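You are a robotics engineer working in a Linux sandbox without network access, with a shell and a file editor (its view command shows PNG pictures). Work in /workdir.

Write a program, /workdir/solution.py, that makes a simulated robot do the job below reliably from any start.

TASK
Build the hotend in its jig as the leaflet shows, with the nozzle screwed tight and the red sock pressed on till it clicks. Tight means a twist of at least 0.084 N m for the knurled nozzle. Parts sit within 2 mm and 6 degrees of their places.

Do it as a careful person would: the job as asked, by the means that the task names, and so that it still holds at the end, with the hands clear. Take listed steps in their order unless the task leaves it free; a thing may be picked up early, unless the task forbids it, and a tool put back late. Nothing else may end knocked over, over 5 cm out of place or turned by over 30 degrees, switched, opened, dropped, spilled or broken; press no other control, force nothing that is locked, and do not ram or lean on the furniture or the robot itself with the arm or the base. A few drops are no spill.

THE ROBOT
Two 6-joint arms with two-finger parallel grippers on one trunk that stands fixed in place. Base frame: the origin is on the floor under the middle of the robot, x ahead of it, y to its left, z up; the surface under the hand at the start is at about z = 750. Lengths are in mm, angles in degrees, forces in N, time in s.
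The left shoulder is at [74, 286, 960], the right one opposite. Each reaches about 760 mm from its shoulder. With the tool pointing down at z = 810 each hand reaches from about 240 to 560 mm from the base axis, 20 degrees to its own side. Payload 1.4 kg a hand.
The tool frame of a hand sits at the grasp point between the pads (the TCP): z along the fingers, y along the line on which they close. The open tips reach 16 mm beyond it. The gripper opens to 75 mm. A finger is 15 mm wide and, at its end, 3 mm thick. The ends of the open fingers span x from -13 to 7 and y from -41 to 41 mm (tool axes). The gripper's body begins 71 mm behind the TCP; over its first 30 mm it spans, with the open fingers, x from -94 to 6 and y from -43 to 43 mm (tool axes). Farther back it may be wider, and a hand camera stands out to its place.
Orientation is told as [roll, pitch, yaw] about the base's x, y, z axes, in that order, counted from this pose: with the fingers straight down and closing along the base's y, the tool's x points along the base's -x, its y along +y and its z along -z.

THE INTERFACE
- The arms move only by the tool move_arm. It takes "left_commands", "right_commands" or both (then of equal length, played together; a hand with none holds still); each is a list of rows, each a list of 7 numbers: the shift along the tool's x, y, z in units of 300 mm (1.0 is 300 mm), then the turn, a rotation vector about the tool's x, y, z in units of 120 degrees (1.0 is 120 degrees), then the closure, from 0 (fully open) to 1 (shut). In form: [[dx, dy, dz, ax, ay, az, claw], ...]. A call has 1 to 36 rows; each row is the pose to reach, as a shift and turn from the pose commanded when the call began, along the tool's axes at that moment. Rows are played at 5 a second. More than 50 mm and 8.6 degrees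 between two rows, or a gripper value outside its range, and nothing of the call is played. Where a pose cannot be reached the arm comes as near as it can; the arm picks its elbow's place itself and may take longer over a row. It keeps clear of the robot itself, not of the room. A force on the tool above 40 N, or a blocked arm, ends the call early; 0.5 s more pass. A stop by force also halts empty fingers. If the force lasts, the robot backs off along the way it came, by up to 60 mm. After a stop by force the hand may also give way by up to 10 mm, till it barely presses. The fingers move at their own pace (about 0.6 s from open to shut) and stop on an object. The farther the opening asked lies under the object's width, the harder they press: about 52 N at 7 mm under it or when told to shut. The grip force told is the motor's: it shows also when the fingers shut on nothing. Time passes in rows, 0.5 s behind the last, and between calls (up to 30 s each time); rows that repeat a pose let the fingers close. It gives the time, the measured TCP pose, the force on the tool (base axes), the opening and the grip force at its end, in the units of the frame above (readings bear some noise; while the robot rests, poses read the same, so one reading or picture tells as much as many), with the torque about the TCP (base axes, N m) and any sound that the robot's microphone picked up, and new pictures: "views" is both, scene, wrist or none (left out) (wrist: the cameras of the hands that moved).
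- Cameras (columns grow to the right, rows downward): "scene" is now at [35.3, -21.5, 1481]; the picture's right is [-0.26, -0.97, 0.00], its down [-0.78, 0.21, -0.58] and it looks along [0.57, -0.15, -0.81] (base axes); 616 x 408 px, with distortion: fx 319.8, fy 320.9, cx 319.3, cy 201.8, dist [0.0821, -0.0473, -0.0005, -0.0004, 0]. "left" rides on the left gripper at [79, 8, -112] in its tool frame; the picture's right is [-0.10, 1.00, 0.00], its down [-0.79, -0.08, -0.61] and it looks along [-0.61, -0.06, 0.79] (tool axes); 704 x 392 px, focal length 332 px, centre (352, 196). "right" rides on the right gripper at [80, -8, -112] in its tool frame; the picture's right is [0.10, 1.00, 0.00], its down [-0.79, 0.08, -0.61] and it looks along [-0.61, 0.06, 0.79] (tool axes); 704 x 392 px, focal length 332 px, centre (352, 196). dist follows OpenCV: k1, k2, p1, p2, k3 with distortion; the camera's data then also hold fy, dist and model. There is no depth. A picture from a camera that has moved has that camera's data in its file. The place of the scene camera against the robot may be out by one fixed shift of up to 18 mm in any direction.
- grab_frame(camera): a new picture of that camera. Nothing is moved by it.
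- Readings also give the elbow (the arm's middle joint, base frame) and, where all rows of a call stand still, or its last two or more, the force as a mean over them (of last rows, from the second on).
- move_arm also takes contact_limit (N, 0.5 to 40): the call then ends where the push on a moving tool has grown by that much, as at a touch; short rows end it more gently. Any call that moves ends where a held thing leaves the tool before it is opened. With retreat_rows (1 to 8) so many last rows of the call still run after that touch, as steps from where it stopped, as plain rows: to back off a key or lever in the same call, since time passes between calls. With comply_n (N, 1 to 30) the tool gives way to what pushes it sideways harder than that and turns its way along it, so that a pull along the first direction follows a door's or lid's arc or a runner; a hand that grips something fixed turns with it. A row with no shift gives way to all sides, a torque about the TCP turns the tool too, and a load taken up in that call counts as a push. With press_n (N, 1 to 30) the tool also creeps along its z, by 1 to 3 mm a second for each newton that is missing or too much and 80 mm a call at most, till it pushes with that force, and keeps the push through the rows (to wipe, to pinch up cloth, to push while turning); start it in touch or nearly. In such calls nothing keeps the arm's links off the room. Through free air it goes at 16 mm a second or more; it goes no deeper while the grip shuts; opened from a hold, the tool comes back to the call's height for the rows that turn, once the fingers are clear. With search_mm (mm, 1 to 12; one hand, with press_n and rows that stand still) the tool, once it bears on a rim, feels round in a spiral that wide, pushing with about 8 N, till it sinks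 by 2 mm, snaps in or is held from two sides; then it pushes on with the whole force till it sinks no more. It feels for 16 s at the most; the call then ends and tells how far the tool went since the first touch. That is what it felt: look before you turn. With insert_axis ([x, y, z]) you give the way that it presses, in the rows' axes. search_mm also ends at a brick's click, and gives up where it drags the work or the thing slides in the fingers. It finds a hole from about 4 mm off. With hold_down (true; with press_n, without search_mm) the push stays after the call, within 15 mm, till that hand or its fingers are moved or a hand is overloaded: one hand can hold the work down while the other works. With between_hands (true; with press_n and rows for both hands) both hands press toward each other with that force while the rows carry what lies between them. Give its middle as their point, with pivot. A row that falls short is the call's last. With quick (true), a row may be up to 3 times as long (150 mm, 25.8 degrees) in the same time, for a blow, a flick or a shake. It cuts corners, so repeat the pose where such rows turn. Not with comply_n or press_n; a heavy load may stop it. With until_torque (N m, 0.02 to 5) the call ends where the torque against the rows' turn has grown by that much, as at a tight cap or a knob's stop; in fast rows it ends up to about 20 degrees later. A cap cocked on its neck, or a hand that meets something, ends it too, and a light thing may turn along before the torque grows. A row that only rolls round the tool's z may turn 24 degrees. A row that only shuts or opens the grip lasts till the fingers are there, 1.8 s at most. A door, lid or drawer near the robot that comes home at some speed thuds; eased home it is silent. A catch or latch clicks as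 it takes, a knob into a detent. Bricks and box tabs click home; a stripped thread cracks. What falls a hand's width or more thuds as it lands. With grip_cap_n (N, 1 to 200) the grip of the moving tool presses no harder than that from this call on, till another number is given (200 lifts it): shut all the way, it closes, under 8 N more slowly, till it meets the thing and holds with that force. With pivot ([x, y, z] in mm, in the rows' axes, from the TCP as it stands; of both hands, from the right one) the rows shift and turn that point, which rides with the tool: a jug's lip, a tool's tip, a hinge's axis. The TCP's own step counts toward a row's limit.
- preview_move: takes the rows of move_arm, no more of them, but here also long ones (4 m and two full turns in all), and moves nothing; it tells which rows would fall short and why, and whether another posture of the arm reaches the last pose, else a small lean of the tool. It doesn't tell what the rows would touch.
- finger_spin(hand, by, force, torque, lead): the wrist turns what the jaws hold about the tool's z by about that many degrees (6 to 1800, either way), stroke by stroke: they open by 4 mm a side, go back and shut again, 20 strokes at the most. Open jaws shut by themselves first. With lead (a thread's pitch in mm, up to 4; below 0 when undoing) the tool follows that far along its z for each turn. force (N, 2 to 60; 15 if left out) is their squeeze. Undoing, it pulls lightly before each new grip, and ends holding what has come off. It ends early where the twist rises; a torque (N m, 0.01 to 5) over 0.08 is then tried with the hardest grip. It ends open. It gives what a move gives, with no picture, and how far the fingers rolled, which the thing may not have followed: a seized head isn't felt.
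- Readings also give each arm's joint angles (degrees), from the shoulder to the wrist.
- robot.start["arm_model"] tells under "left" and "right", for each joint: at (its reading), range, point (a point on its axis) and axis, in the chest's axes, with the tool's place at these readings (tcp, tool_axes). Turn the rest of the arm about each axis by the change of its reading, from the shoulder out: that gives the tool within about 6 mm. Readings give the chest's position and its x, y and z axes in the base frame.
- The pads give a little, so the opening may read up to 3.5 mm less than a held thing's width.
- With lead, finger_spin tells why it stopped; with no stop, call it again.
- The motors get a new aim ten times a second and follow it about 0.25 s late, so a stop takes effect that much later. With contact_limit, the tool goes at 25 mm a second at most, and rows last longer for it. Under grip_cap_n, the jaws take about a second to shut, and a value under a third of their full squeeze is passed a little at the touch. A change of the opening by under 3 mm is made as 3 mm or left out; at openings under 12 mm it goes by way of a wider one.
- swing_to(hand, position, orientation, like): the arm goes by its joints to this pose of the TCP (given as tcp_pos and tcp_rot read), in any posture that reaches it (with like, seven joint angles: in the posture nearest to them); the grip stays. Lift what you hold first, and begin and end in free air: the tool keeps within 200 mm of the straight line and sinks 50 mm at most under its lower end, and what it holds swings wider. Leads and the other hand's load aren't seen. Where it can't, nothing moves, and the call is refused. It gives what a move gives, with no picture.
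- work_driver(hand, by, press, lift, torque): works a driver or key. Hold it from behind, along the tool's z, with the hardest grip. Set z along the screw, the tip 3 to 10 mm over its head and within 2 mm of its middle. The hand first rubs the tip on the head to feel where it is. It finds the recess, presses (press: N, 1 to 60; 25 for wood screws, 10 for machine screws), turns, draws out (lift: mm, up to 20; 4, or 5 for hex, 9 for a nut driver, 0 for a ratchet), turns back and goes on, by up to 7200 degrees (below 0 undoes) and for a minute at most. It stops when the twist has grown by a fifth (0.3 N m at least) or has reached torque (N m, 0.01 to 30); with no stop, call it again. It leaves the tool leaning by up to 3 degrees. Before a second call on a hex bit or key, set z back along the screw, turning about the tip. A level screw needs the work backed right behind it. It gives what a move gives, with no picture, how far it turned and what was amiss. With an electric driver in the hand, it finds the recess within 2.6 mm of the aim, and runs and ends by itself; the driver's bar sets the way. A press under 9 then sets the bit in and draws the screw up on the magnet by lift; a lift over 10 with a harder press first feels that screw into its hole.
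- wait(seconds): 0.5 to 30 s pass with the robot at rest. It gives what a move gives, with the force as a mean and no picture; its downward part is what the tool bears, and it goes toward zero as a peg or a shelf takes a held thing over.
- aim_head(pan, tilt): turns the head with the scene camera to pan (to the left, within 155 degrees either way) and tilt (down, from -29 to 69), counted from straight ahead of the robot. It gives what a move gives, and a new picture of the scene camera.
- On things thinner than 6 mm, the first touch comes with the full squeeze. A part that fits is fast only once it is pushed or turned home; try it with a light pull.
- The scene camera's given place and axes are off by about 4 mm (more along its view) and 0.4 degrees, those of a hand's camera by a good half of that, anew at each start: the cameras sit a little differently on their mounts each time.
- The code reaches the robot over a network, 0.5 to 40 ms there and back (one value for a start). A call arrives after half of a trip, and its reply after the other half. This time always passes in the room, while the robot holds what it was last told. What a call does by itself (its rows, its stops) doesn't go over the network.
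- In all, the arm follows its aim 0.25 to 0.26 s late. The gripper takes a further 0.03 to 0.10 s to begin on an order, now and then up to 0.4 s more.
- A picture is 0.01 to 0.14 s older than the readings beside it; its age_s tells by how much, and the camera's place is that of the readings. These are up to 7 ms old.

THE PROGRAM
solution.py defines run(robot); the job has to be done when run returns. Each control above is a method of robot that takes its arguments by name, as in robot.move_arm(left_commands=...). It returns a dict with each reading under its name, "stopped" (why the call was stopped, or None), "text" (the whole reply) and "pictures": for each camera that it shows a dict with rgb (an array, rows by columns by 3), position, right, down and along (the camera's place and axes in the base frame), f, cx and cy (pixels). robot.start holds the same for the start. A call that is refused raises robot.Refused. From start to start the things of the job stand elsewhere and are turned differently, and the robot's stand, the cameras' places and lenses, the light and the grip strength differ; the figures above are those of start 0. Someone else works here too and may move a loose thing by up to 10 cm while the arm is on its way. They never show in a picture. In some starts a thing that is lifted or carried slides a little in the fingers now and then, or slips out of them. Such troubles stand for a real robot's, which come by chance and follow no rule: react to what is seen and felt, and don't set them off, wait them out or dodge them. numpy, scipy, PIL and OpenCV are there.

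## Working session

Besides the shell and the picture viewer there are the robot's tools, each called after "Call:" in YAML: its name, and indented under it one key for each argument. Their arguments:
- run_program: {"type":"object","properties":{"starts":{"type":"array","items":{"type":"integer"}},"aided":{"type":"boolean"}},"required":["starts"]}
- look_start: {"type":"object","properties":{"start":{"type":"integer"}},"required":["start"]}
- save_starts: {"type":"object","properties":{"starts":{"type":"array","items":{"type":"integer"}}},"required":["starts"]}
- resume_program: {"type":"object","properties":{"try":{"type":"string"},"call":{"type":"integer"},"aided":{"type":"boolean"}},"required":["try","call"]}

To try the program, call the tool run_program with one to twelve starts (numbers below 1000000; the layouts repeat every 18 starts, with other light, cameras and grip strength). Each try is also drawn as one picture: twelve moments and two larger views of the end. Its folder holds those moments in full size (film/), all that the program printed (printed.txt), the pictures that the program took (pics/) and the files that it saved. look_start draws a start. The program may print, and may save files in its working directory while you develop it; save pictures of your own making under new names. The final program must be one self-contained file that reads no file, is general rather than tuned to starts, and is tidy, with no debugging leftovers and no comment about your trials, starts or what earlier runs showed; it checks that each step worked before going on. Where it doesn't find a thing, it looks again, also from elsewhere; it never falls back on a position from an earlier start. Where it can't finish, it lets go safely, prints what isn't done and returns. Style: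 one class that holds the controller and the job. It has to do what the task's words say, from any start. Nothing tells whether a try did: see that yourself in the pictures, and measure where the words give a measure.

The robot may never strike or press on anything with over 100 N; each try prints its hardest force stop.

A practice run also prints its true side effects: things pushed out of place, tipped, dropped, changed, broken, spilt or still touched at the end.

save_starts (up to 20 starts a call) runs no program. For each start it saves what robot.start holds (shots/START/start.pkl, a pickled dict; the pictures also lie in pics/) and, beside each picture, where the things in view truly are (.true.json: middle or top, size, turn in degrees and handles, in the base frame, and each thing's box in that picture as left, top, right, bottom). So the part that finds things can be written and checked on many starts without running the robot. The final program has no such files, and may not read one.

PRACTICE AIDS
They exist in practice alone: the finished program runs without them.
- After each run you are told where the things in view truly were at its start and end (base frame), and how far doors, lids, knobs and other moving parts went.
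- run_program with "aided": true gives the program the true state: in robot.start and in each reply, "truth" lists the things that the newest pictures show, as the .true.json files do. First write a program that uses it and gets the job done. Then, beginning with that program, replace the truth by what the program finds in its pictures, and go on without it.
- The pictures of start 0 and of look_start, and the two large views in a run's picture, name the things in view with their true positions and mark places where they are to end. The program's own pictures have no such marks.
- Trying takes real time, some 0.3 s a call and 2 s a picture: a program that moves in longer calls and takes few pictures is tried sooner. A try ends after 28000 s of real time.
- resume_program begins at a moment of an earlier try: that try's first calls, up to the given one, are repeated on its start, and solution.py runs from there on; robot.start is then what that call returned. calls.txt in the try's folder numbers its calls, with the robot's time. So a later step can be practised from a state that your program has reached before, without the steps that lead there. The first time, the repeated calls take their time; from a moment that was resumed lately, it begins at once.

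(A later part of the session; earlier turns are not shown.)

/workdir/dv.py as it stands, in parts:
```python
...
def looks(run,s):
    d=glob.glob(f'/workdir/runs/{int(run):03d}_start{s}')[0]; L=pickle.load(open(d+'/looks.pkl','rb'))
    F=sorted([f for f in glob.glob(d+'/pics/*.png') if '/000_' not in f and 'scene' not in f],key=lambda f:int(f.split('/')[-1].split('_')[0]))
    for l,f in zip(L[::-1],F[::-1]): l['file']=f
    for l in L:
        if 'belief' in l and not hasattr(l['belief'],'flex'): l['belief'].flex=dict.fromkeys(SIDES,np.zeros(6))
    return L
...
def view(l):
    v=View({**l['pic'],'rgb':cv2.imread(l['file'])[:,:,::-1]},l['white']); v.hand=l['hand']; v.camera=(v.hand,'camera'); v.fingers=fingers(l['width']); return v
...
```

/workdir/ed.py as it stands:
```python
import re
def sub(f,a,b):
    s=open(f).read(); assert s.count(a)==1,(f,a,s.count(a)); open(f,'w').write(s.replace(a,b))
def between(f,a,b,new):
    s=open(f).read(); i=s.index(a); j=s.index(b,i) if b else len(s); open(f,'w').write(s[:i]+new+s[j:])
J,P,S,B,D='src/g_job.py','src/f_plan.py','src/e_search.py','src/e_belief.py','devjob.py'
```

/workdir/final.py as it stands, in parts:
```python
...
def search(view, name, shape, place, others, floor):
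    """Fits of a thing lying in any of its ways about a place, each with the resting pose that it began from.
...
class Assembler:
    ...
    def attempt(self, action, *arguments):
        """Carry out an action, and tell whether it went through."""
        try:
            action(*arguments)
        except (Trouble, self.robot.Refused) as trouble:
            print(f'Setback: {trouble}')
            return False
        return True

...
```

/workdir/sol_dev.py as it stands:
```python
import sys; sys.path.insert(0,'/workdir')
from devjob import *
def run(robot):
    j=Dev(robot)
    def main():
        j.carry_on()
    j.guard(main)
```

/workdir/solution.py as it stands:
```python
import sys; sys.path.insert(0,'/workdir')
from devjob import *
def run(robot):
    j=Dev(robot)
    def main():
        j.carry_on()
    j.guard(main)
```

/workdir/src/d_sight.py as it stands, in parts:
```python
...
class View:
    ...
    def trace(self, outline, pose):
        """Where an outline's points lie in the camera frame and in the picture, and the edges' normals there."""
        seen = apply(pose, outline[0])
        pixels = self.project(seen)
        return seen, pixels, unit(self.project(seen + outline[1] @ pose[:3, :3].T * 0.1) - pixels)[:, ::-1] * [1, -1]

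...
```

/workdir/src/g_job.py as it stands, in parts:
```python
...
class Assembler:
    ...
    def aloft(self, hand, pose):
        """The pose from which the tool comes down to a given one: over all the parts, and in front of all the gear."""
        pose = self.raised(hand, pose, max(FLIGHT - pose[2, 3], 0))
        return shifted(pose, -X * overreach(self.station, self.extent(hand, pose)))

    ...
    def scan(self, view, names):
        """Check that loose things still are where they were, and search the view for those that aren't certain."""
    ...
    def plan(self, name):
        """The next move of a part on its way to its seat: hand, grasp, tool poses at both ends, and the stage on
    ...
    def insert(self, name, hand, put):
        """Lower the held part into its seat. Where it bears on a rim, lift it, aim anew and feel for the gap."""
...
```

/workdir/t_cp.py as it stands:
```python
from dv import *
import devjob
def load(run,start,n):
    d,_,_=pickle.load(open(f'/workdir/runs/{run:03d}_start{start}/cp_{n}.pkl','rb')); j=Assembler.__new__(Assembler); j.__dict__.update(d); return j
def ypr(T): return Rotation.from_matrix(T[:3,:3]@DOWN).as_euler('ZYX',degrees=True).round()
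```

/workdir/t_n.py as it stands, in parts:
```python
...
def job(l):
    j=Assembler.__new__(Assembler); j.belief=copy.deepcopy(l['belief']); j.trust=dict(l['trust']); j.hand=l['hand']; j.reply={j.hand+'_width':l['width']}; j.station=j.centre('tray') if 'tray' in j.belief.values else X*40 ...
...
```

```bash
cd /workdir; export OPENBLAS_NUM_THREADS=1; head -30 dv.py; cat t_n.py; grep -n "STEP nozzle\|STEP cooler" runs/035_start84/log.txt runs/035_start53/log.txt
```

```text
"dev helpers"
import sys; sys.path.insert(0,'/workdir/src')
from g_job import *
import pickle,time,glob,copy
np.set_printoptions(precision=2,suppress=True,linewidth=200)
def d6(v): return np.r_[v[:3],np.degrees(v[3:])]
def looks(run,s):
    d=glob.glob(f'/workdir/runs/{int(run):03d}_start{s}')[0]; L=pickle.load(open(d+'/looks.pkl','rb'))
    F=sorted([f for f in glob.glob(d+'/pics/*.png') if '/000_' not in f and 'scene' not in f],key=lambda f:int(f.split('/')[-1].split('_')[0]))
    for l,f in zip(L[::-1],F[::-1]): l['file']=f
    for l in L:
        if 'belief' in l and not hasattr(l['belief'],'flex'): l['belief'].flex=dict.fromkeys(SIDES,np.zeros(6))
    return L
def byn(run,s): return {l['n']:l for l in looks(run,s)}
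def view(l):
    v=View({**l['pic'],'rgb':cv2.imread(l['file'])[:,:,::-1]},l['white']); v.hand=l['hand']; v.camera=(v.hand,'camera'); v.fingers=fingers(l['width']); return v
COL=dict(tray=(255,255,0),jig=(0,255,255),cooler=(255,0,255),shroud=(0,255,0),fan=(0,128,255),ring=(0,0,255),core=(255,128,0),nozzle=(255,255,255),sock=(0,255,255))
def show(l,z=1,fits=None,crop=None,gamma=.8):
    v=view(l); im=cv2.resize((255*(v.rgb[:,:,::-1]/255.)**gamma).astype(np.uint8),None,fx=z,fy=z,interpolation=cv2.INTER_CUBIC); T=[]
    for name,sc,P in {f[0]:f for f in (l['fits'] if fits is None else fits)}.values():
        U=(v.trace(v.outline(SHAPES[name],P,[],400),P)[1]+.5)*z
        for u in U: cv2.circle(im,(int(u[0]),int(u[1])),0,COL[name])
        if len(U): T.append((f'{name[:3]}{sc:.2f}',U.mean(0),COL[name]))
    im=np.ascontiguousarray(im[::-1,::-1])
    for t,u,c in T: cv2.putText(im,t,(int(im.shape[1]-u[0])+8,int(im.shape[0]-u[1]-12)),0,.4,c,1)
    if crop: im=np.ascontiguousarray(im[int(crop[1]*z):int(crop[3]*z),int(crop[0]*z):int(crop[2]*z)])
    cv2.putText(im,str(l['n']),(3,14),0,0.5,(0,255,255),1); return im
def grid(ims,w=2):
    h,ww=max(i.shape[0] for i in ims),max(i.shape[1] for i in ims); ims=[np.pad(i,((0,h-i.shape[0]),(0,ww-i.shape[1]),(0,0))) for i in ims]; ims+=[0*ims[0]]*(-len(ims)%w)
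    cv2.imwrite('/workdir/v/a.png',np.vstack([np.hstack(ims[i:i+w]) for i in range(0,len(ims),w)]))
from dv import *
import sys
def job(l):
    j=Assembler.__new__(Assembler); j.belief=copy.deepcopy(l['belief']); j.trust=dict(l['trust']); j.hand=l['hand']; j.reply={j.hand+'_width':l['width']}; j.station=j.centre('tray') if 'tray' in j.belief.values else X*400; j.surveyed=True; j.fumbles=[]; j.letdowns=[]; j.take_anew=j.tight=j.clicked=False; j.turned=0; j.stands={k:frame([60,-300*SIDES[k],959.8]) for k in SIDES}; return j
if __name__=='__main__':
    L=byn(30,5)
    for n in L:
        l=L[n]
        if not (20<n<308) or 'nozzle' not in l['seen']: continue
        j=job(l); v=view(l); t=np.array(l['truth']['nozzle']['centre'])
        if j.trust['tray']<SURE or j.held(): continue
        j.track(v,'tray'); v.room,_,v.doubt=j.belief.relative(None,v.camera)
        d=np.linalg.norm(apply(v.room,t))
        if d>310: continue
        head=t+[12,0,0]; j.trust['nozzle']=LOST
        P=patches(v,'nozzle',j.shapes_in(v,j.known('nozzle',*FLOORS)),j.odds('nozzle',AREA))
        r=j.seek(v,'nozzle',[head+[2,-1,0]])
        print(n,int(d),[int(np.linalg.norm((p-head)[:2])) for p in P],'direct',r,round(j.trust['nozzle'],2))
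runs/035_start84/log.txt:1:STEP cooler   #0
runs/035_start84/log.txt:46:STEP cooler   #29
runs/035_start84/log.txt:83:STEP cooler held  #50
runs/035_start84/log.txt:543:STEP nozzle  check core #327
runs/035_start84/log.txt:556:STEP nozzle   #334
runs/035_start84/log.txt:587:STEP nozzle   #354
runs/035_start84/log.txt:622:STEP nozzle held  #378
runs/035_start84/log.txt:634:STEP nozzle   #388
runs/035_start84/log.txt:669:STEP nozzle held  #411
runs/035_start53/log.txt:1:STEP cooler   #0
runs/035_start53/log.txt:42:STEP cooler   #29
runs/035_start53/log.txt:52:STEP cooler   #34
runs/035_start53/log.txt:85:STEP cooler held  #56
runs/035_start53/log.txt:98:STEP cooler   #67
runs/035_start53/log.txt:134:STEP cooler held  #92
runs/035_start53/log.txt:559:STEP nozzle  check core #353
runs/035_start53/log.txt:569:STEP nozzle   #359
runs/035_start53/log.txt:600:STEP nozzle held  #379
```

```bash
cd /workdir; export OPENBLAS_NUM_THREADS=1; cat > t_reg.py <<'E'
"numerical fingerprint of a source dir: python3 t_reg.py DIR"
import sys; sys.path.insert(0,'/workdir/'+sys.argv[1]); import g_job
from t_cp import *
from t_n import job
print(g_job.__file__)
for s,n,name in [(84,334,'nozzle'),(53,34,'cooler'),(53,56,'cooler'),(84,411,'nozzle')]:
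    j=load(35,s,n); r=j.plan(name); print(r[0],np.round(j.total,5).tolist(),round(r[2].sum(),4),round(r[3].sum(),4),round(j.aloft(r[0],r[3]).sum(),4))
L=looks(35,84)
for l in L[6:12]+L[30:33]:
    j=job(l); v=view(l); j.grasp=None
    j.scan(v,LOOKS); print(l['n'],np.round(list(j.trust.values()),4).tolist(),round(j.belief.covariance.trace(),4))
print([ (k,round(s.triangles.sum(),3)) for k,s in SHAPES.items()])
E
python3 t_reg.py src_old7 > /tmp/a.txt 2>&1 & python3 t_reg.py src > /tmp/b.txt 2>&1; wait; diff /tmp/a.txt /tmp/b.txt; cat /tmp/b.txt; timeout 250 python3 mock.py /workdir/runs/031_start44/cp_30.pkl 0.006
```

```text
1c1
< /workdir/src_old7/g_job.py
---
> /workdir/src/g_job.py
/workdir/src/g_job.py
left [15.36447, 2.1217, 0.3097, 5.73307] 1499.8657 1159.7513 1267.5943
right [23.42963, 3.61705, 2.9504, 10.36218] 1311.6427 1143.0672 1210.6373
right [19.14877, 0.0, 2.2806, 10.36817] 1335.5715 1141.1146 1209.6156
right [4.49471, 0.0, 1.49471, 0.0] 1081.3899 1172.3019 1200.7833
17 [0.1475, 0.0834, -1.0, -1.0, -1.0, -1.0, -1.0, -1.0, -1.0] 322.42
21 [0.1475, 0.1724, -1.0, -1.0, -1.0, -1.0, -1.0, -1.0, -1.0] 130.3784
25 [0.1475, 0.1804, 0.6908, 0.6336, 0.5061, -1.0, 0.3718, 0.6381, 0.3896] 249.0305
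29 [0.1475, 0.1804, 0.6908, 0.6336, 0.5061, 0.583, 0.3718, 0.6381, 0.3555] 225.6634
33 [0.1475, 0.1804, 0.6908, 0.6336, 0.5061, 0.5641, 0.3718, 0.6381, 0.3555] 218.4522
37 [0.1475, 0.1804, 0.6908, 0.6336, 0.5061, 0.4096, 0.3718, 0.6381, 0.3555] 213.8559
121 [0.1475, 0.3986, 0.6256, 0.6336, 0.5061, 0.7114, 0.3718, 0.6381, 0.3555] 97.6281
125 [0.1475, 0.3723, 0.6256, 0.6336, 0.5061, 0.7114, 0.3718, 0.6381, 0.3555] 96.2305
129 [0.1475, 0.3723, 0.6256, 0.6336, 0.5061, 0.7114, 0.4249, 0.6381, 0.3555] 93.2431
[('jig', np.float64(19184.4)), ('tray', np.float64(-4204.8)), ('cooler', np.float64(75751.68)), ('shroud', np.float64(11312.651)), ('fan', np.float64(5040.0)), ('ring', np.float64(2851.2)), ('core', np.float64(5673.6)), ('nozzle', np.float64(31939.2)), ('sock', np.float64(11750.4))]
426 1 []
```

```bash
cd /workdir; python3 - <<'E'
from ed import *
sub(J,"except (Trouble, self.robot.Refused) as trouble:","except (Trouble, self.robot.Refused, np.linalg.LinAlgError) as trouble:")
E
python3 build.py; cp final.py solution.py; cp final.py final_v1.py; mkdir -p /tmp/chk; cp solution.py /tmp/chk/s.py; cd /tmp/chk; python3 -c "import s; print(s.run)"; python3 - <<'E'
import ast,builtins,re
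src=open('/tmp/chk/s.py').read(); t=ast.parse(src)
top=[n.name for n in t.body if isinstance(n,(ast.FunctionDef,ast.ClassDef))]+[x.id for n in t.body if isinstance(n,ast.Assign) for tg in n.targets for x in ast.walk(tg) if isinstance(x,ast.Name)]
print('dups',[n for n in set(top) if top.count(n)>1])
print('unused',[n for n in top if len(re.findall(r'\b'+n+r'\b',src))<2])
meth=[m.name for c in t.body if isinstance(c,ast.ClassDef) for m in c.body if isinstance(m,ast.FunctionDef)]
print('unused methods',[m for m in meth if not re.search(r'\.'+m+r'\b',src) and m!='__init__'])
print(re.findall(r'open\(|pickle|truth|DEV',src))
E
cd /workdir
```

```text
<function run at 0x7f2808a3a3e0>
dups []
unused []
unused methods []
[]
```

Call:
run_program:
  starts: [216,217,218,219,220,221,222,223,224,225,226,227]

```text
start 216: the program ran to its end; ended at 955 s after 507 calls; force stops 0; side effects: none; picture: runs/036_start216/film.png
truly, at the start (base frame, mm): hotend jig middle [517.0, -348.0, 772.0], turned -83.0 degrees; finned cooler middle [503.0, -191.0, 778.0], turned -74.0 degrees; fan shroud middle [535.0, -112.0, 767.0], turned -86.0 degrees; small fan middle [531.0, -55.0, 769.0], turned -86.0 degrees; insulator ring middle [512.0, -6.0, 759.0], turned -86.0 degrees; heater core middle [564.0, 15.0, 762.0], turned 80.0 degrees; knurled nozzle middle [506.0, 57.0, 776.0], turned -86.0 degrees; silicone sock middle [538.0, 87.0, 765.0], turned -86.0 degrees; rough bracket middle [520.0, 420.0, 771.0], turned -90.0 degrees; reflow hot plate start button middle [552.0, 475.0, 778.0], slid to -0.0 (shut 0.0, open 3.0); pasted board middle [525.0, 300.0, 756.0], turned -86.0 degrees; leaflet middle [676.0, -315.0, 919.0], turned -90.0 degrees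; battery cell middle [520.0, 225.0, 759.0], turned 0.0 degrees; battery cell middle [510.0, 190.0, 759.0], turned 0.0 degrees; hotend tray middle [531.0, -50.0, 763.0], turned -86.0 degrees; cell charger test button middle [630.0, 340.0, 775.0], slid to -0.0 (shut 0.0, open 3.0)
truly, at the end (base frame, mm): hotend jig middle [516.0, -348.0, 772.0], turned -86.0 degrees; finned cooler middle [524.0, -347.0, 790.0], turned -85.0 degrees; fan shroud middle [518.0, -347.0, 795.0], turned -86.0 degrees; small fan middle [505.0, -348.0, 799.0], turned -86.0 degrees; insulator ring middle [524.0, -347.0, 815.0], turned -102.0 degrees; silicone sock middle [524.0, -347.0, 833.0], turned -169.0 degrees; rough bracket middle [520.0, 420.0, 771.0], turned -90.0 degrees; reflow hot plate start button middle [552.0, 475.0, 778.0], slid to -0.0 (shut 0.0, open 3.0); pasted board middle [525.0, 300.0, 756.0], turned -86.0 degrees; battery cell middle [520.0, 225.0, 759.0], turned 0.0 degrees; battery cell middle [510.0, 190.0, 759.0], turned 0.0 degrees; soldering iron middle [625.0, -540.0, 789.0], turned -90.0 degrees; soldering iron cord middle [606.0, -478.0, 756.0]; cell charger test button middle [630.0, 340.0, 775.0], slid to -0.0 (shut 0.0, open 3.0); iron rest middle [600.0, -540.0, 774.0], turned -90.0 degrees; leaflet middle [676.0, -315.0, 919.0], turned -90.0 degrees
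truly, parts that move: reflow hot plate start button slides from 0 (shut) to 3 (open) mm: -0 at the start, -0 to -0 on the way, -0 at the end; cell charger test button slides from 0 (shut) to 3 (open) mm: -0 at the start, -0 to -0 on the way, -0 at the end; test fan turns from 0 (shut) to 360 (open) degrees: 0 at the start, 0 to 0 on the way, 0 at the end; bench power supply volts dial turns from 0 (shut) to 180 (open) degrees: 0 at the start, 0 to 0 on the way, 0 at the end; bench power supply output button slides from 0 (shut) to 3 (open) mm: -0 at the start, -0 to -0 on the way, -0 at the end; insert press knob slides from 0 (shut) to 75 (open) mm: -0 at the start, -0 to -0 on the way, -0 at the end; bench power supply power switch turns from -7 (shut) to 7 (open) degrees: -7 at the start, -7 to -7 on the way, -7 at the end; fume extractor power switch turns from -7 (shut) to 7 (open) degrees: -7 at the start, -7 to -7 on the way, -7 at the end
The hotend is built.

start 217: the program ran to its end; ended at 920 s after 488 calls; force stops 0; side effects: none; picture: runs/036_start217/film.png
truly, at the start (base frame, mm): hotend jig middle [511.0, -311.0, 772.0], turned -22.0 degrees; finned cooler middle [493.0, -185.0, 778.0], turned 160.0 degrees; fan shroud middle [521.0, -125.0, 767.0], turned -75.0 degrees; small fan middle [534.0, -57.0, 769.0], turned -92.0 degrees; insulator ring middle [520.0, -6.0, 759.0], turned -92.0 degrees; heater core middle [556.0, 27.0, 762.0], turned -92.0 degrees; knurled nozzle middle [506.0, 112.0, 761.0], turned 134.0 degrees; silicone sock middle [556.0, 84.0, 765.0], turned -92.0 degrees; rough bracket middle [520.0, 420.0, 771.0], turned -90.0 degrees; reflow hot plate start button middle [552.0, 475.0,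 778.0], slid to -0.0 (shut 0.0, open 3.0); pasted board middle [525.0, 300.0, 756.0], turned -86.0 degrees; battery cell middle [520.0, 225.0, 759.0], turned 0.0 degrees; battery cell middle [510.0, 190.0, 759.0], turned 0.0 degrees; leaflet middle [676.0, -315.0, 919.0], turned -90.0 degrees; cell charger test button middle [630.0, 340.0, 775.0], slid to -0.0 (shut 0.0, open 3.0); hotend tray middle [534.0, -52.0, 763.0], turned -92.0 degrees
truly, at the end (base frame, mm): hotend jig middle [511.0, -311.0, 772.0], turned -22.0 degrees; finned cooler middle [514.0, -303.0, 790.0], turned 158.0 degrees; fan shroud middle [511.0, -309.0, 795.0], turned -22.0 degrees; small fan middle [506.0, -321.0, 799.0], turned -23.0 degrees; insulator ring middle [514.0, -303.0, 815.0], turned -70.0 degrees; silicone sock middle [514.0, -303.0, 833.0], turned -105.0 degrees; rough bracket middle [520.0, 420.0, 771.0], turned -90.0 degrees; reflow hot plate start button middle [552.0, 475.0, 778.0], slid to -0.0 (shut 0.0, open 3.0); pasted board middle [525.0, 300.0, 756.0], turned -86.0 degrees; battery cell middle [520.0, 225.0, 759.0], turned 0.0 degrees; battery cell middle [510.0, 190.0, 759.0], turned 0.0 degrees; soldering iron middle [625.0, -540.0, 789.0], turned -90.0 degrees; soldering iron cord middle [606.0, -478.0, 756.0]; iron rest middle [600.0, -540.0, 774.0], turned -90.0 degrees; cell charger test button middle [630.0, 340.0, 775.0], slid to -0.0 (shut 0.0, open 3.0); leaflet middle [676.0, -315.0, 919.0], turned -90.0 degrees
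truly, parts that move: reflow hot plate start button slides from 0 (shut) to 3 (open) mm: -0 at the start, -0 to -0 on the way, -0 at the end; cell charger test button slides from 0 (shut) to 3 (open) mm: -0 at the start, -0 to -0 on the way, -0 at the end; test fan turns from 0 (shut) to 360 (open) degrees: 0 at the start, 0 to 0 on the way, 0 at the end; bench power supply volts dial turns from 0 (shut) to 180 (open) degrees: 0 at the start, 0 to 0 on the way, 0 at the end; insert press knob slides from 0 (shut) to 75 (open) mm: -0 at the start, -0 to -0 on the way, -0 at the end; bench power supply output button slides from 0 (shut) to 3 (open) mm: -0 at the start, -0 to -0 on the way, -0 at the end; bench power supply power switch turns from -7 (shut) to 7 (open) degrees: -7 at the start, -7 to -7 on the way, -7 at the end; heat insert press power switch turns from -7 (shut) to 7 (open) degrees: -7 at the start, -7 to -7 on the way, -7 at the end
The hotend is built.

start 218: the program ran to its end; ended at 1184 s after 593 calls; force stops 0; side effects: none; picture: runs/036_start218/film.png
truly, at the start (base frame, mm): hotend jig middle [445.0, -193.0, 772.0], turned 167.0 degrees; finned cooler middle [479.0, -70.0, 779.0], turned -90.0 degrees; fan shroud middle [462.0, -1.0, 767.0], turned 83.0 degrees; small fan middle [479.0, 50.0, 769.0], turned -90.0 degrees; insulator ring middle [463.0, 100.0, 759.0], turned -90.0 degrees; heater core middle [441.0, 178.0, 762.0], turned -13.0 degrees; knurled nozzle middle [528.0, 102.0, 762.0], turned 179.0 degrees; silicone sock middle [493.0, 176.0, 765.0], turned 82.0 degrees; leaflet middle [626.0, -215.0, 919.0], turned -90.0 degrees; rough bracket middle [470.0, 520.0, 771.0], turned -90.0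 degrees; pasted board middle [475.0, 400.0, 756.0], turned -86.0 degrees; battery cell middle [470.0, 325.0, 759.0], turned 0.0 degrees; reflow hot plate start button middle [502.0, 575.0, 778.0], slid to -0.0 (shut 0.0, open 3.0); battery cell middle [460.0, 290.0, 759.0], turned 0.0 degrees; soldering iron cord middle [556.0, -378.0, 756.0]; hotend tray middle [479.0, 55.0, 763.0], turned -90.0 degrees
truly, at the end (base frame, mm): hotend jig middle [445.0, -193.0, 772.0], turned 167.0 degrees; finned cooler middle [443.0, -201.0, 790.0], turned -13.0 degrees; fan shroud middle [444.0, -194.0, 795.0], turned 167.0 degrees; small fan middle [447.0, -182.0, 799.0], turned 167.0 degrees; insulator ring middle [443.0, -201.0, 815.0], turned -85.0 degrees; heater core middle [443.0, -201.0, 824.0], turned -87.0 degrees; knurled nozzle middle [443.0, -201.0, 824.0], turned -166.0 degrees; silicone sock middle [443.0, -201.0, 833.0], turned 42.0 degrees; pasted board middle [475.0, 400.0, 756.0], turned -86.0 degrees; battery cell middle [470.0, 325.0, 759.0], turned 0.0 degrees; rough bracket middle [470.0, 520.0, 771.0], turned -90.0 degrees; battery cell middle [460.0, 290.0, 759.0], turned 0.0 degrees; soldering iron middle [575.0, -440.0, 789.0], turned -90.0 degrees; reflow hot plate start button middle [502.0, 575.0, 778.0], slid to -0.0 (shut 0.0, open 3.0); iron rest middle [550.0, -440.0, 774.0], turned -90.0 degrees; red lead middle [333.0, -720.0, 752.0]
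truly, parts that move: reflow hot plate start button slides from 0 (shut) to 3 (open) mm: -0 at the start, -0 to -0 on the way, -0 at the end; test fan turns from 0 (shut) to 360 (open) degrees: 0 at the start, 0 to 0 on the way, 0 at the end; insert press knob slides from 0 (shut) to 75 (open) mm: -0 at the start, -0 to -0 on the way, -0 at the end; bench power supply output button slides from 0 (shut) to 3 (open) mm: -0 at the start, -0 to -0 on the way, -0 at the end; bench power supply volts dial turns from 0 (shut) to 180 (open) degrees: 0 at the start, 0 to 0 on the way, 0 at the end; bench power supply power switch turns from -7 (shut) to 7 (open) degrees: -7 at the start, -7 to -7 on the way, -7 at the end; fume extractor power switch turns from -7 (shut) to 7 (open) degrees: -7 at the start, -7 to -7 on the way, -7 at the end; cell charger test button slides from 0 (shut) to 3 (open) mm: -0 at the start, -0 to -0 on the way, -0 at the end
Setback: the fingers did not close on the fan as meant
Setback: the fingers did not close on the sock as meant
The hotend is built.

start 219: the program ran to its end; ended at 1093 s after 560 calls; force stops 0; side effects: none; picture: runs/036_start219/film.png
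truly, at the start (base frame, mm): hotend jig middle [486.0, -222.0, 772.0], turned 26.0 degrees; finned cooler middle [479.0, -120.0, 779.0], turned -90.0 degrees; fan shroud middle [479.0, -57.0, 767.0], turned -90.0 degrees; small fan middle [479.0, 0.0, 769.0], turned -90.0 degrees; insulator ring middle [463.0, 50.0, 759.0], turned -90.0 degrees; heater core middle [507.0, 73.0, 762.0], turned 146.0 degrees; knurled nozzle middle [439.0, 156.0, 761.0], turned -75.0 degrees; silicone sock middle [482.0, 145.0, 765.0], turned 100.0 degrees; battery cell middle [460.0, 240.0, 759.0], turned 0.0 degrees; hotend tray middle [479.0, 5.0, 763.0], turned -90.0 degrees; battery cell middle [470.0, 275.0, 759.0], turned 0.0 degrees; test fan middle [569.0, 190.0, 792.0], turned to 0.0 degrees (shut 0.0, open 360.0); leaflet middle [626.0, -265.0, 919.0], turned -90.0 degrees; pasted board middle [475.0, 350.0, 756.0], turned -86.0 degrees; insert press knob middle [666.0, -20.0, 980.0], slid to -0.0 (shut 0.0, open 75.0); cell charger test button middle [580.0, 390.0, 775.0], slid to -0.0 (shut 0.0, open 3.0)
truly, at the end (base frame, mm): hotend jig middle [486.0, -222.0, 772.0], turned 26.0 degrees; finned cooler middle [482.0, -215.0, 790.0], turned -153.0 degrees; fan shroud middle [486.0, -221.0, 795.0], turned 28.0 degrees; small fan middle [492.0, -232.0, 799.0], turned 28.0 degrees; insulator ring middle [483.0, -215.0, 815.0], turned -158.0 degrees; knurled nozzle middle [482.0, -215.0, 824.0], turned 134.0 degrees; silicone sock middle [483.0, -215.0, 833.0], turned 87.0 degrees; rough bracket middle [470.0, 470.0, 771.0], turned -90.0 degrees; pasted board middle [475.0, 350.0, 756.0], turned -86.0 degrees; battery cell middle [470.0, 275.0, 759.0], turned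 0.0 degrees; reflow hot plate start button middle [502.0, 525.0, 778.0], slid to -0.0 (shut 0.0, open 3.0); battery cell middle [460.0, 240.0, 759.0], turned 0.0 degrees; soldering iron middle [575.0, -490.0, 789.0], turned -90.0 degrees; iron rest middle [550.0, -490.0, 774.0], turned -90.0 degrees; cell charger test button middle [580.0, 390.0, 775.0], slid to -0.0 (shut 0.0, open 3.0); soldering iron cord middle [556.0, -428.0, 756.0]
truly, parts that move: test fan turns from 0 (shut) to 360 (open) degrees: 0 at the start, 0 to 0 on the way, 0 at the end; insert press knob slides from 0 (shut) to 75 (open) mm: -0 at the start, -0 to -0 on the way, -0 at the end; cell charger test button slides from 0 (shut) to 3 (open) mm: -0 at the start, -0 to -0 on the way, -0 at the end; reflow hot plate start button slides from 0 (shut) to 3 (open) mm: -0 at the start, -0 to -0 on the way, -0 at the end; bench power supply output button slides from 0 (shut) to 3 (open) mm: -0 at the start, -0 to -0 on the way, -0 at the end; bench power supply volts dial turns from 0 (shut) to 180 (open) degrees: 0 at the start, 0 to 0 on the way, 0 at the end; bench power supply power switch turns from -7 (shut) to 7 (open) degrees: -7 at the start, -7 to -7 on the way, -7 at the end; fume extractor power switch turns from -7 (shut) to 7 (open) degrees: -7 at the start, -7 to -7 on the way, -7 at the end
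The hotend is built.

start 220: the program ran to its end; ended at 1005 s after 523 calls; force stops 0; side effects: none; picture: runs/036_start220/film.png
truly, at the start (base frame, mm): hotend jig middle [526.0, -277.0, 772.0], turned -102.0 degrees; finned cooler middle [558.0, -175.0, 778.0], turned 109.0 degrees; fan shroud middle [506.0, -131.0, 767.0], turned -179.0 degrees; small fan middle [529.0, -50.0, 769.0], turned -90.0 degrees; insulator ring middle [513.0, 0.0, 759.0], turned -90.0 degrees; heater core middle [471.0, 66.0, 758.0], turned 141.0 degrees; knurled nozzle middle [494.0, 108.0, 762.0], turned -7.0 degrees; silicone sock middle [550.0, 64.0, 765.0], turned 81.0 degrees; rough bracket middle [520.0, 420.0, 771.0], turned -90.0 degrees; reflow hot plate start button middle [552.0, 475.0, 778.0], slid to -0.0 (shut 0.0, open 3.0); pasted board middle [525.0, 300.0, 756.0], turned -86.0 degrees; battery cell middle [520.0, 225.0, 759.0], turned 0.0 degrees; hotend tray middle [529.0, -45.0, 763.0], turned -90.0 degrees; battery cell middle [510.0, 190.0, 759.0], turned 0.0 degrees; leaflet middle [676.0, -315.0, 919.0], turned -90.0 degrees; cell charger test button middle [630.0, 340.0, 775.0], slid to -0.0 (shut 0.0, open 3.0)
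truly, at the end (base frame, mm): hotend jig middle [526.0, -277.0, 772.0], turned -103.0 degrees; finned cooler middle [534.0, -279.0, 790.0], turned 78.0 degrees; fan shroud middle [527.0, -277.0, 795.0], turned -103.0 degrees; small fan middle [515.0, -274.0, 799.0], turned -103.0 degrees; insulator ring middle [533.0, -279.0, 815.0], turned -131.0 degrees; silicone sock middle [533.0, -279.0, 833.0], turned 9.0 degrees; rough bracket middle [520.0, 420.0, 771.0], turned -90.0 degrees; reflow hot plate start button middle [552.0, 475.0, 778.0], slid to -0.0 (shut 0.0, open 3.0); pasted board middle [525.0, 300.0, 756.0], turned -86.0 degrees; battery cell middle [520.0, 225.0, 759.0], turned 0.0 degrees; battery cell middle [510.0, 190.0, 759.0], turned 0.0 degrees; soldering iron middle [625.0, -540.0, 789.0], turned -90.0 degrees; soldering iron cord middle [606.0, -478.0, 756.0]; iron rest middle [600.0, -540.0, 774.0], turned -90.0 degrees; cell charger test button middle [630.0, 340.0, 775.0], slid to -0.0 (shut 0.0, open 3.0); leaflet middle [676.0, -315.0, 919.0], turned -90.0 degrees
truly, parts that move: reflow hot plate start button slides from 0 (shut) to 3 (open) mm: -0 at the start, -0 to -0 on the way, -0 at the end; cell charger test button slides from 0 (shut) to 3 (open) mm: -0 at the start, -0 to -0 on the way, -0 at the end; test fan turns from 0 (shut) to 360 (open) degrees: 0 at the start, 0 to 0 on the way, 0 at the end; bench power supply output button slides from 0 (shut) to 3 (open) mm: -0 at the start, -0 to -0 on the way, -0 at the end; bench power supply volts dial turns from 0 (shut) to 180 (open) degrees: 0 at the start, 0 to 0 on the way, 0 at the end; insert press knob slides from 0 (shut) to 75 (open) mm: -0 at the start, -0 to -0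 on the way, -0 at the end; bench power supply power switch turns from -7 (shut) to 7 (open) degrees: -7 at the start, -7 to -7 on the way, -7 at the end; heat insert press power switch turns from -7 (shut) to 7 (open) degrees: -7 at the start, -7 to -7 on the way, -7 at the end
The hotend is built.

start 221: the program ran to its end; ended at 1141 s after 539 calls; force stops 0; side effects: none; picture: runs/036_start221/film.png
truly, at the start (base frame, mm): hotend jig middle [438.0, -274.0, 772.0], turned 163.0 degrees; finned cooler middle [435.0, -174.0, 779.0], turned -89.0 degrees; fan shroud middle [433.0, -111.0, 767.0], turned -89.0 degrees; small fan middle [432.0, -54.0, 769.0], turned -89.0 degrees; insulator ring middle [414.0, -5.0, 759.0], turned -89.0 degrees; heater core middle [465.0, 30.0, 762.0], turned -166.0 degrees; knurled nozzle middle [479.0, 109.0, 762.0], turned 180.0 degrees; silicone sock middle [444.0, 87.0, 765.0], turned -89.0 degrees; rough bracket middle [420.0, 420.0, 771.0], turned -90.0 degrees; reflow hot plate start button middle [452.0, 475.0, 778.0], slid to -0.0 (shut 0.0, open 3.0); leaflet middle [576.0, -315.0, 919.0], turned -90.0 degrees; pasted board middle [425.0, 300.0, 756.0], turned -86.0 degrees; battery cell middle [420.0, 225.0, 759.0], turned 0.0 degrees; hotend tray middle [432.0, -49.0, 763.0], turned -89.0 degrees; cell charger test button middle [530.0, 340.0, 775.0], slid to -0.0 (shut 0.0, open 3.0); battery cell middle [410.0, 190.0, 759.0], turned 0.0 degrees
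truly, at the end (base frame, mm): hotend jig middle [438.0, -274.0, 772.0], turned 163.0 degrees; finned cooler middle [436.0, -282.0, 790.0], turned -16.0 degrees; fan shroud middle [437.0, -275.0, 795.0], turned 164.0 degrees; small fan middle [440.0, -263.0, 799.0], turned 164.0 degrees; insulator ring middle [435.0, -282.0, 815.0], turned -73.0 degrees; knurled nozzle middle [436.0, -282.0, 824.0], turned 138.0 degrees; silicone sock middle [435.0, -282.0, 833.0], turned -121.0 degrees; rough bracket middle [420.0, 420.0, 771.0], turned -90.0 degrees; reflow hot plate start button middle [452.0, 475.0, 778.0], slid to -0.0 (shut 0.0, open 3.0); pasted board middle [425.0, 300.0, 756.0], turned -86.0 degrees; soldering iron middle [525.0, -540.0, 789.0], turned -90.0 degrees; battery cell middle [420.0, 225.0, 759.0], turned 0.0 degrees; soldering iron cord middle [506.0, -478.0, 756.0]; iron rest middle [500.0, -540.0, 774.0], turned -90.0 degrees; leaflet middle [576.0, -315.0, 919.0], turned -90.0 degrees; battery cell middle [410.0, 190.0, 759.0], turned 0.0 degrees
truly, parts that move: reflow hot plate start button slides from 0 (shut) to 3 (open) mm: -0 at the start, -0 to -0 on the way, -0 at the end; cell charger test button slides from 0 (shut) to 3 (open) mm: -0 at the start, -0 to -0 on the way, -0 at the end; insert press knob slides from 0 (shut) to 75 (open) mm: -0 at the start, -0 to -0 on the way, -0 at the end; test fan turns from 0 (shut) to 360 (open) degrees: 0 at the start, 0 to 0 on the way, 0 at the end; bench power supply output button slides from 0 (shut) to 3 (open) mm: -0 at the start, -0 to -0 on the way, -0 at the end; bench power supply volts dial turns from 0 (shut) to 180 (open) degrees: 0 at the start, 0 to 0 on the way, 0 at the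 end; bench power supply power switch turns from -7 (shut) to 7 (open) degrees: -7 at the start, -7 to -7 on the way, -7 at the end; fume extractor power switch turns from -7 (shut) to 7 (open) degrees: -7 at the start, -7 to -7 on the way, -7 at the end
Setback: the ring is not where it was
The hotend is built.

start 222: the program ran to its end; ended at 1124 s after 550 calls; force stops 0; side effects: none; picture: runs/036_start222/film.png
truly, at the start (base frame, mm): hotend jig middle [381.0, -174.0, 772.0], turned -120.0 degrees; finned cooler middle [370.0, -29.0, 774.0], turned -63.0 degrees; fan shroud middle [429.0, 43.0, 767.0], turned -90.0 degrees; small fan middle [429.0, 100.0, 769.0], turned -90.0 degrees; insulator ring middle [413.0, 150.0, 759.0], turned -90.0 degrees; heater core middle [447.0, 185.0, 762.0], turned -90.0 degrees; knurled nozzle middle [483.0, 196.0, 759.0], turned -59.0 degrees; silicone sock middle [412.0, 237.0, 765.0], turned -26.0 degrees; pasted board middle [425.0, 450.0, 756.0], turned -86.0 degrees; battery cell middle [420.0, 375.0, 759.0], turned 0.0 degrees; rough bracket middle [420.0, 570.0, 771.0], turned -90.0 degrees; leaflet middle [576.0, -165.0, 919.0], turned -90.0 degrees; battery cell middle [410.0, 340.0, 759.0], turned 0.0 degrees; reflow hot plate start button middle [452.0, 625.0, 778.0], slid to -0.0 (shut 0.0, open 3.0); cell charger test button middle [530.0, 490.0, 775.0], slid to -0.0 (shut 0.0, open 3.0); soldering iron cord middle [506.0, -328.0, 756.0]
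truly, at the end (base frame, mm): hotend jig middle [381.0, -174.0, 772.0], turned -120.0 degrees; finned cooler middle [388.0, -178.0, 790.0], turned -120.0 degrees; fan shroud middle [382.0, -175.0, 795.0], turned -119.0 degrees; small fan middle [371.0, -168.0, 799.0], turned -120.0 degrees; insulator ring middle [388.0, -178.0, 815.0], turned -178.0 degrees; heater core middle [388.0, -178.0, 824.0], turned -167.0 degrees; knurled nozzle middle [388.0, -178.0, 824.0], turned 15.0 degrees; silicone sock middle [388.0, -178.0, 833.0], turned -17.0 degrees; battery cell middle [420.0, 375.0, 759.0], turned 0.0 degrees; battery cell middle [410.0, 340.0, 759.0], turned 0.0 degrees; pasted board middle [425.0, 450.0, 756.0], turned -86.0 degrees; soldering iron middle [525.0, -390.0, 789.0], turned -90.0 degrees; rough bracket middle [420.0, 570.0, 771.0], turned -90.0 degrees; iron rest middle [500.0, -390.0, 774.0], turned -90.0 degrees; soldering iron cord middle [506.0, -328.0, 756.0]; red lead middle [283.0, -670.0, 752.0]
truly, parts that move: reflow hot plate start button slides from 0 (shut) to 3 (open) mm: -0 at the start, -0 to -0 on the way, -0 at the end; cell charger test button slides from 0 (shut) to 3 (open) mm: -0 at the start, -0 to -0 on the way, -0 at the end; insert press knob slides from 0 (shut) to 75 (open) mm: -0 at the start, -0 to -0 on the way, -0 at the end; test fan turns from 0 (shut) to 360 (open) degrees: 0 at the start, 0 to 0 on the way, 0 at the end; bench power supply output button slides from 0 (shut) to 3 (open) mm: -0 at the start, -0 to -0 on the way, -0 at the end; bench power supply volts dial turns from 0 (shut) to 180 (open) degrees: 0 at the start, 0 to 0 on the way, 0 at the end; bench power supply power switch turns from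 -7 (shut) to 7 (open) degrees: -7 at the start, -7 to -7 on the way, -7 at the end; fume extractor power switch turns from -7 (shut) to 7 (open) degrees: -7 at the start, -7 to -7 on the way, -7 at the end
The hotend is built.

start 223: the program ran to its end; ended at 1182 s after 635 calls; force stops 0; side effects: none; picture: runs/036_start223/film.png
truly, at the start (base frame, mm): hotend jig middle [485.0, -265.0, 772.0], turned -45.0 degrees; finned cooler middle [526.0, -140.0, 778.0], turned 77.0 degrees; fan shroud middle [529.0, -57.0, 767.0], turned -90.0 degrees; small fan middle [529.0, 0.0, 769.0], turned -90.0 degrees; insulator ring middle [513.0, 50.0, 759.0], turned -90.0 degrees; heater core middle [472.0, 83.0, 760.0], turned 20.0 degrees; knurled nozzle middle [557.0, 54.0, 760.0], turned -78.0 degrees; silicone sock middle [545.0, 141.0, 765.0], turned -90.0 degrees; rough bracket middle [520.0, 470.0, 771.0], turned -90.0 degrees; pasted board middle [525.0, 350.0, 756.0], turned -86.0 degrees; reflow hot plate start button middle [552.0, 525.0, 778.0], slid to -0.0 (shut 0.0, open 3.0); battery cell middle [520.0, 275.0, 759.0], turned 0.0 degrees; battery cell middle [510.0, 240.0, 759.0], turned 0.0 degrees; leaflet middle [676.0, -265.0, 919.0], turned -90.0 degrees; cell charger test button middle [630.0, 390.0, 775.0], slid to -0.0 (shut 0.0, open 3.0); hotend tray middle [529.0, 5.0, 763.0], turned -90.0 degrees
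truly, at the end (base frame, mm): hotend jig middle [485.0, -265.0, 772.0], turned -45.0 degrees; finned cooler middle [490.0, -260.0, 790.0], turned 135.0 degrees; fan shroud middle [485.0, -264.0, 795.0], turned -45.0 degrees; small fan middle [476.0, -274.0, 799.0], turned -45.0 degrees; insulator ring middle [490.0, -259.0, 815.0], turned -88.0 degrees; knurled nozzle middle [490.0, -260.0, 824.0], turned 127.0 degrees; silicone sock middle [490.0, -259.0, 833.0], turned -92.0 degrees; rough bracket middle [520.0, 470.0, 771.0], turned -90.0 degrees; pasted board middle [525.0, 350.0, 756.0], turned -86.0 degrees; battery cell middle [520.0, 275.0, 759.0], turned 0.0 degrees; reflow hot plate start button middle [552.0, 525.0, 778.0], slid to -0.0 (shut 0.0, open 3.0); battery cell middle [510.0, 240.0, 759.0], turned 0.0 degrees; soldering iron middle [625.0, -490.0, 789.0], turned -90.0 degrees; iron rest middle [600.0, -490.0, 774.0], turned -90.0 degrees; soldering iron cord middle [606.0, -428.0, 756.0]; cell charger test button middle [630.0, 390.0, 775.0], slid to -0.0 (shut 0.0, open 3.0)
truly, parts that move: reflow hot plate start button slides from 0 (shut) to 3 (open) mm: -0 at the start, -0 to -0 on the way, -0 at the end; cell charger test button slides from 0 (shut) to 3 (open) mm: -0 at the start, -0 to -0 on the way, -0 at the end; test fan turns from 0 (shut) to 360 (open) degrees: 0 at the start, 0 to 0 on the way, 0 at the end; bench power supply output button slides from 0 (shut) to 3 (open) mm: -0 at the start, -0 to -0 on the way, -0 at the end; bench power supply volts dial turns from 0 (shut) to 180 (open) degrees: 0 at the start, 0 to 0 on the way, 0 at the end; insert press knob slides from 0 (shut) to 75 (open) mm: -0 at the start, -0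 to -0 on the way, -0 at the end; bench power supply power switch turns from -7 (shut) to 7 (open) degrees: -7 at the start, -7 to -7 on the way, -7 at the end; fume extractor power switch turns from -7 (shut) to 7 (open) degrees: -7 at the start, -7 to -7 on the way, -7 at the end
Setback: the nozzle does not go in
The hotend is built.

start 224: the program ran to its end; ended at 1048 s after 556 calls; force stops 0; side effects: none; picture: runs/036_start224/film.png
truly, at the start (base frame, mm): hotend jig middle [535.0, -284.0, 772.0], turned -148.0 degrees; finned cooler middle [473.0, -87.0, 774.0], turned 168.0 degrees; fan shroud middle [529.0, -57.0, 767.0], turned -90.0 degrees; small fan middle [529.0, 0.0, 769.0], turned -90.0 degrees; insulator ring middle [513.0, 50.0, 759.0], turned -90.0 degrees; heater core middle [505.0, 186.0, 760.0], turned 174.0 degrees; knurled nozzle middle [503.0, 95.0, 761.0], turned -8.0 degrees; silicone sock middle [545.0, 141.0, 765.0], turned -90.0 degrees; rough bracket middle [520.0, 470.0, 771.0], turned -90.0 degrees; pasted board middle [525.0, 350.0, 756.0], turned -86.0 degrees; leaflet middle [676.0, -265.0, 919.0], turned -90.0 degrees; reflow hot plate start button middle [552.0, 525.0, 778.0], slid to -0.0 (shut 0.0, open 3.0); battery cell middle [520.0, 275.0, 759.0], turned 0.0 degrees; hotend tray middle [529.0, 5.0, 763.0], turned -90.0 degrees; battery cell middle [510.0, 240.0, 759.0], turned 0.0 degrees; cell charger test button middle [630.0, 390.0, 775.0], slid to -0.0 (shut 0.0, open 3.0)
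truly, at the end (base frame, mm): hotend jig middle [535.0, -284.0, 772.0], turned -148.0 degrees; finned cooler middle [539.0, -291.0, 790.0], turned 32.0 degrees; fan shroud middle [536.0, -285.0, 795.0], turned -148.0 degrees; small fan middle [529.0, -274.0, 799.0], turned -148.0 degrees; insulator ring middle [539.0, -291.0, 815.0], turned 160.0 degrees; silicone sock middle [538.0, -291.0, 833.0], turned -103.0 degrees; rough bracket middle [520.0, 470.0, 771.0], turned -90.0 degrees; pasted board middle [525.0, 350.0, 756.0], turned -86.0 degrees; battery cell middle [520.0, 275.0, 759.0], turned 0.0 degrees; reflow hot plate start button middle [552.0, 525.0, 778.0], slid to -0.0 (shut 0.0, open 3.0); battery cell middle [510.0, 240.0, 759.0], turned 0.0 degrees; soldering iron middle [625.0, -490.0, 789.0], turned -90.0 degrees; iron rest middle [600.0, -490.0, 774.0], turned -90.0 degrees; soldering iron cord middle [606.0, -428.0, 756.0]; cell charger test button middle [630.0, 390.0, 775.0], slid to -0.0 (shut 0.0, open 3.0); red lead middle [383.0, -770.0, 752.0]
truly, parts that move: reflow hot plate start button slides from 0 (shut) to 3 (open) mm: -0 at the start, -0 to -0 on the way, -0 at the end; cell charger test button slides from 0 (shut) to 3 (open) mm: -0 at the start, -0 to -0 on the way, -0 at the end; insert press knob slides from 0 (shut) to 75 (open) mm: -0 at the start, -0 to -0 on the way, -0 at the end; test fan turns from 0 (shut) to 360 (open) degrees: 0 at the start, 0 to 0 on the way, 0 at the end; bench power supply output button slides from 0 (shut) to 3 (open) mm: -0 at the start, -0 to -0 on the way, -0 at the end; bench power supply volts dial turns from 0 (shut) to 180 (open) degrees: 0 at the start, 0 to 0 on the way, 0 at the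 end; bench power supply power switch turns from -7 (shut) to 7 (open) degrees: -7 at the start, -7 to -7 on the way, -7 at the end; fume extractor power switch turns from -7 (shut) to 7 (open) degrees: -7 at the start, -7 to -7 on the way, -7 at the end
The hotend is built.

start 225: the program ran to its end; ended at 1253 s after 645 calls; force stops 0; side effects: none; picture: runs/036_start225/film.png
truly, at the start (base frame, mm): hotend jig middle [493.0, -93.0, 772.0], turned 180.0 degrees; finned cooler middle [514.0, 40.0, 778.0], turned 161.0 degrees; fan shroud middle [479.0, 93.0, 767.0], turned -90.0 degrees; small fan middle [479.0, 150.0, 769.0], turned -90.0 degrees; insulator ring middle [463.0, 200.0, 759.0], turned -90.0 degrees; heater core middle [422.0, 314.0, 760.0], turned -151.0 degrees; knurled nozzle middle [421.0, 207.0, 756.0], turned -98.0 degrees; silicone sock middle [496.0, 269.0, 765.0], turned -124.0 degrees; leaflet middle [626.0, -115.0, 919.0], turned -90.0 degrees; battery cell middle [470.0, 425.0, 759.0], turned 0.0 degrees; battery cell middle [460.0, 390.0, 759.0], turned 0.0 degrees; pasted board middle [475.0, 500.0, 756.0], turned -86.0 degrees; rough bracket middle [470.0, 620.0, 771.0], turned -90.0 degrees; hotend tray middle [479.0, 155.0, 763.0], turned -90.0 degrees; soldering iron cord middle [556.0, -278.0, 756.0]; soldering iron middle [575.0, -340.0, 789.0], turned -90.0 degrees
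truly, at the end (base frame, mm): hotend jig middle [493.0, -93.0, 772.0], turned 179.0 degrees; finned cooler middle [493.0, -101.0, 790.0], turned -1.0 degrees; fan shroud middle [493.0, -95.0, 795.0], turned 179.0 degrees; small fan middle [493.0, -82.0, 799.0], turned 179.0 degrees; insulator ring middle [493.0, -102.0, 815.0], turned 125.0 degrees; heater core middle [493.0, -101.0, 824.0], turned 29.0 degrees; knurled nozzle middle [493.0, -101.0, 824.0], turned 126.0 degrees; silicone sock middle [493.0, -101.0, 833.0], turned 154.0 degrees; battery cell middle [460.0, 390.0, 759.0], turned 0.0 degrees; battery cell middle [470.0, 425.0, 759.0], turned 0.0 degrees; red lead middle [333.0, -620.0, 752.0]; pasted board middle [475.0, 500.0, 756.0], turned -86.0 degrees; red plug middle [424.0, -603.0, 755.0], turned 1.0 degrees; red plug middle [424.0, -637.0, 755.0], turned 15.0 degrees; soldering iron middle [575.0, -340.0, 789.0], turned -90.0 degrees; rough bracket middle [470.0, 620.0, 771.0], turned -90.0 degrees
truly, parts that move: test fan turns from 0 (shut) to 360 (open) degrees: 0 at the start, 0 to 0 on the way, 0 at the end; insert press knob slides from 0 (shut) to 75 (open) mm: -0 at the start, -0 to -0 on the way, -0 at the end; bench power supply output button slides from 0 (shut) to 3 (open) mm: -0 at the start, -0 to -0 on the way, -0 at the end; cell charger test button slides from 0 (shut) to 3 (open) mm: -0 at the start, -0 to -0 on the way, -0 at the end; bench power supply volts dial turns from 0 (shut) to 180 (open) degrees: 0 at the start, 0 to 0 on the way, 0 at the end; bench power supply power switch turns from -7 (shut) to 7 (open) degrees: -7 at the start, -7 to -7 on the way, -7 at the end; heat insert press power switch turns from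 -7 (shut) to 7 (open) degrees: -7 at the start, -7 to -7 on the way, -7 at the end; fume extractor power switch turns from -7 (shut) to 7 (open) degrees: -7 at the start, -7 to -7 on the way, -7 at the end
The hotend is built.

start 226: the program ran to its end; ended at 1270 s after 635 calls; force stops 0; side effects: none; picture: runs/036_start226/film.png
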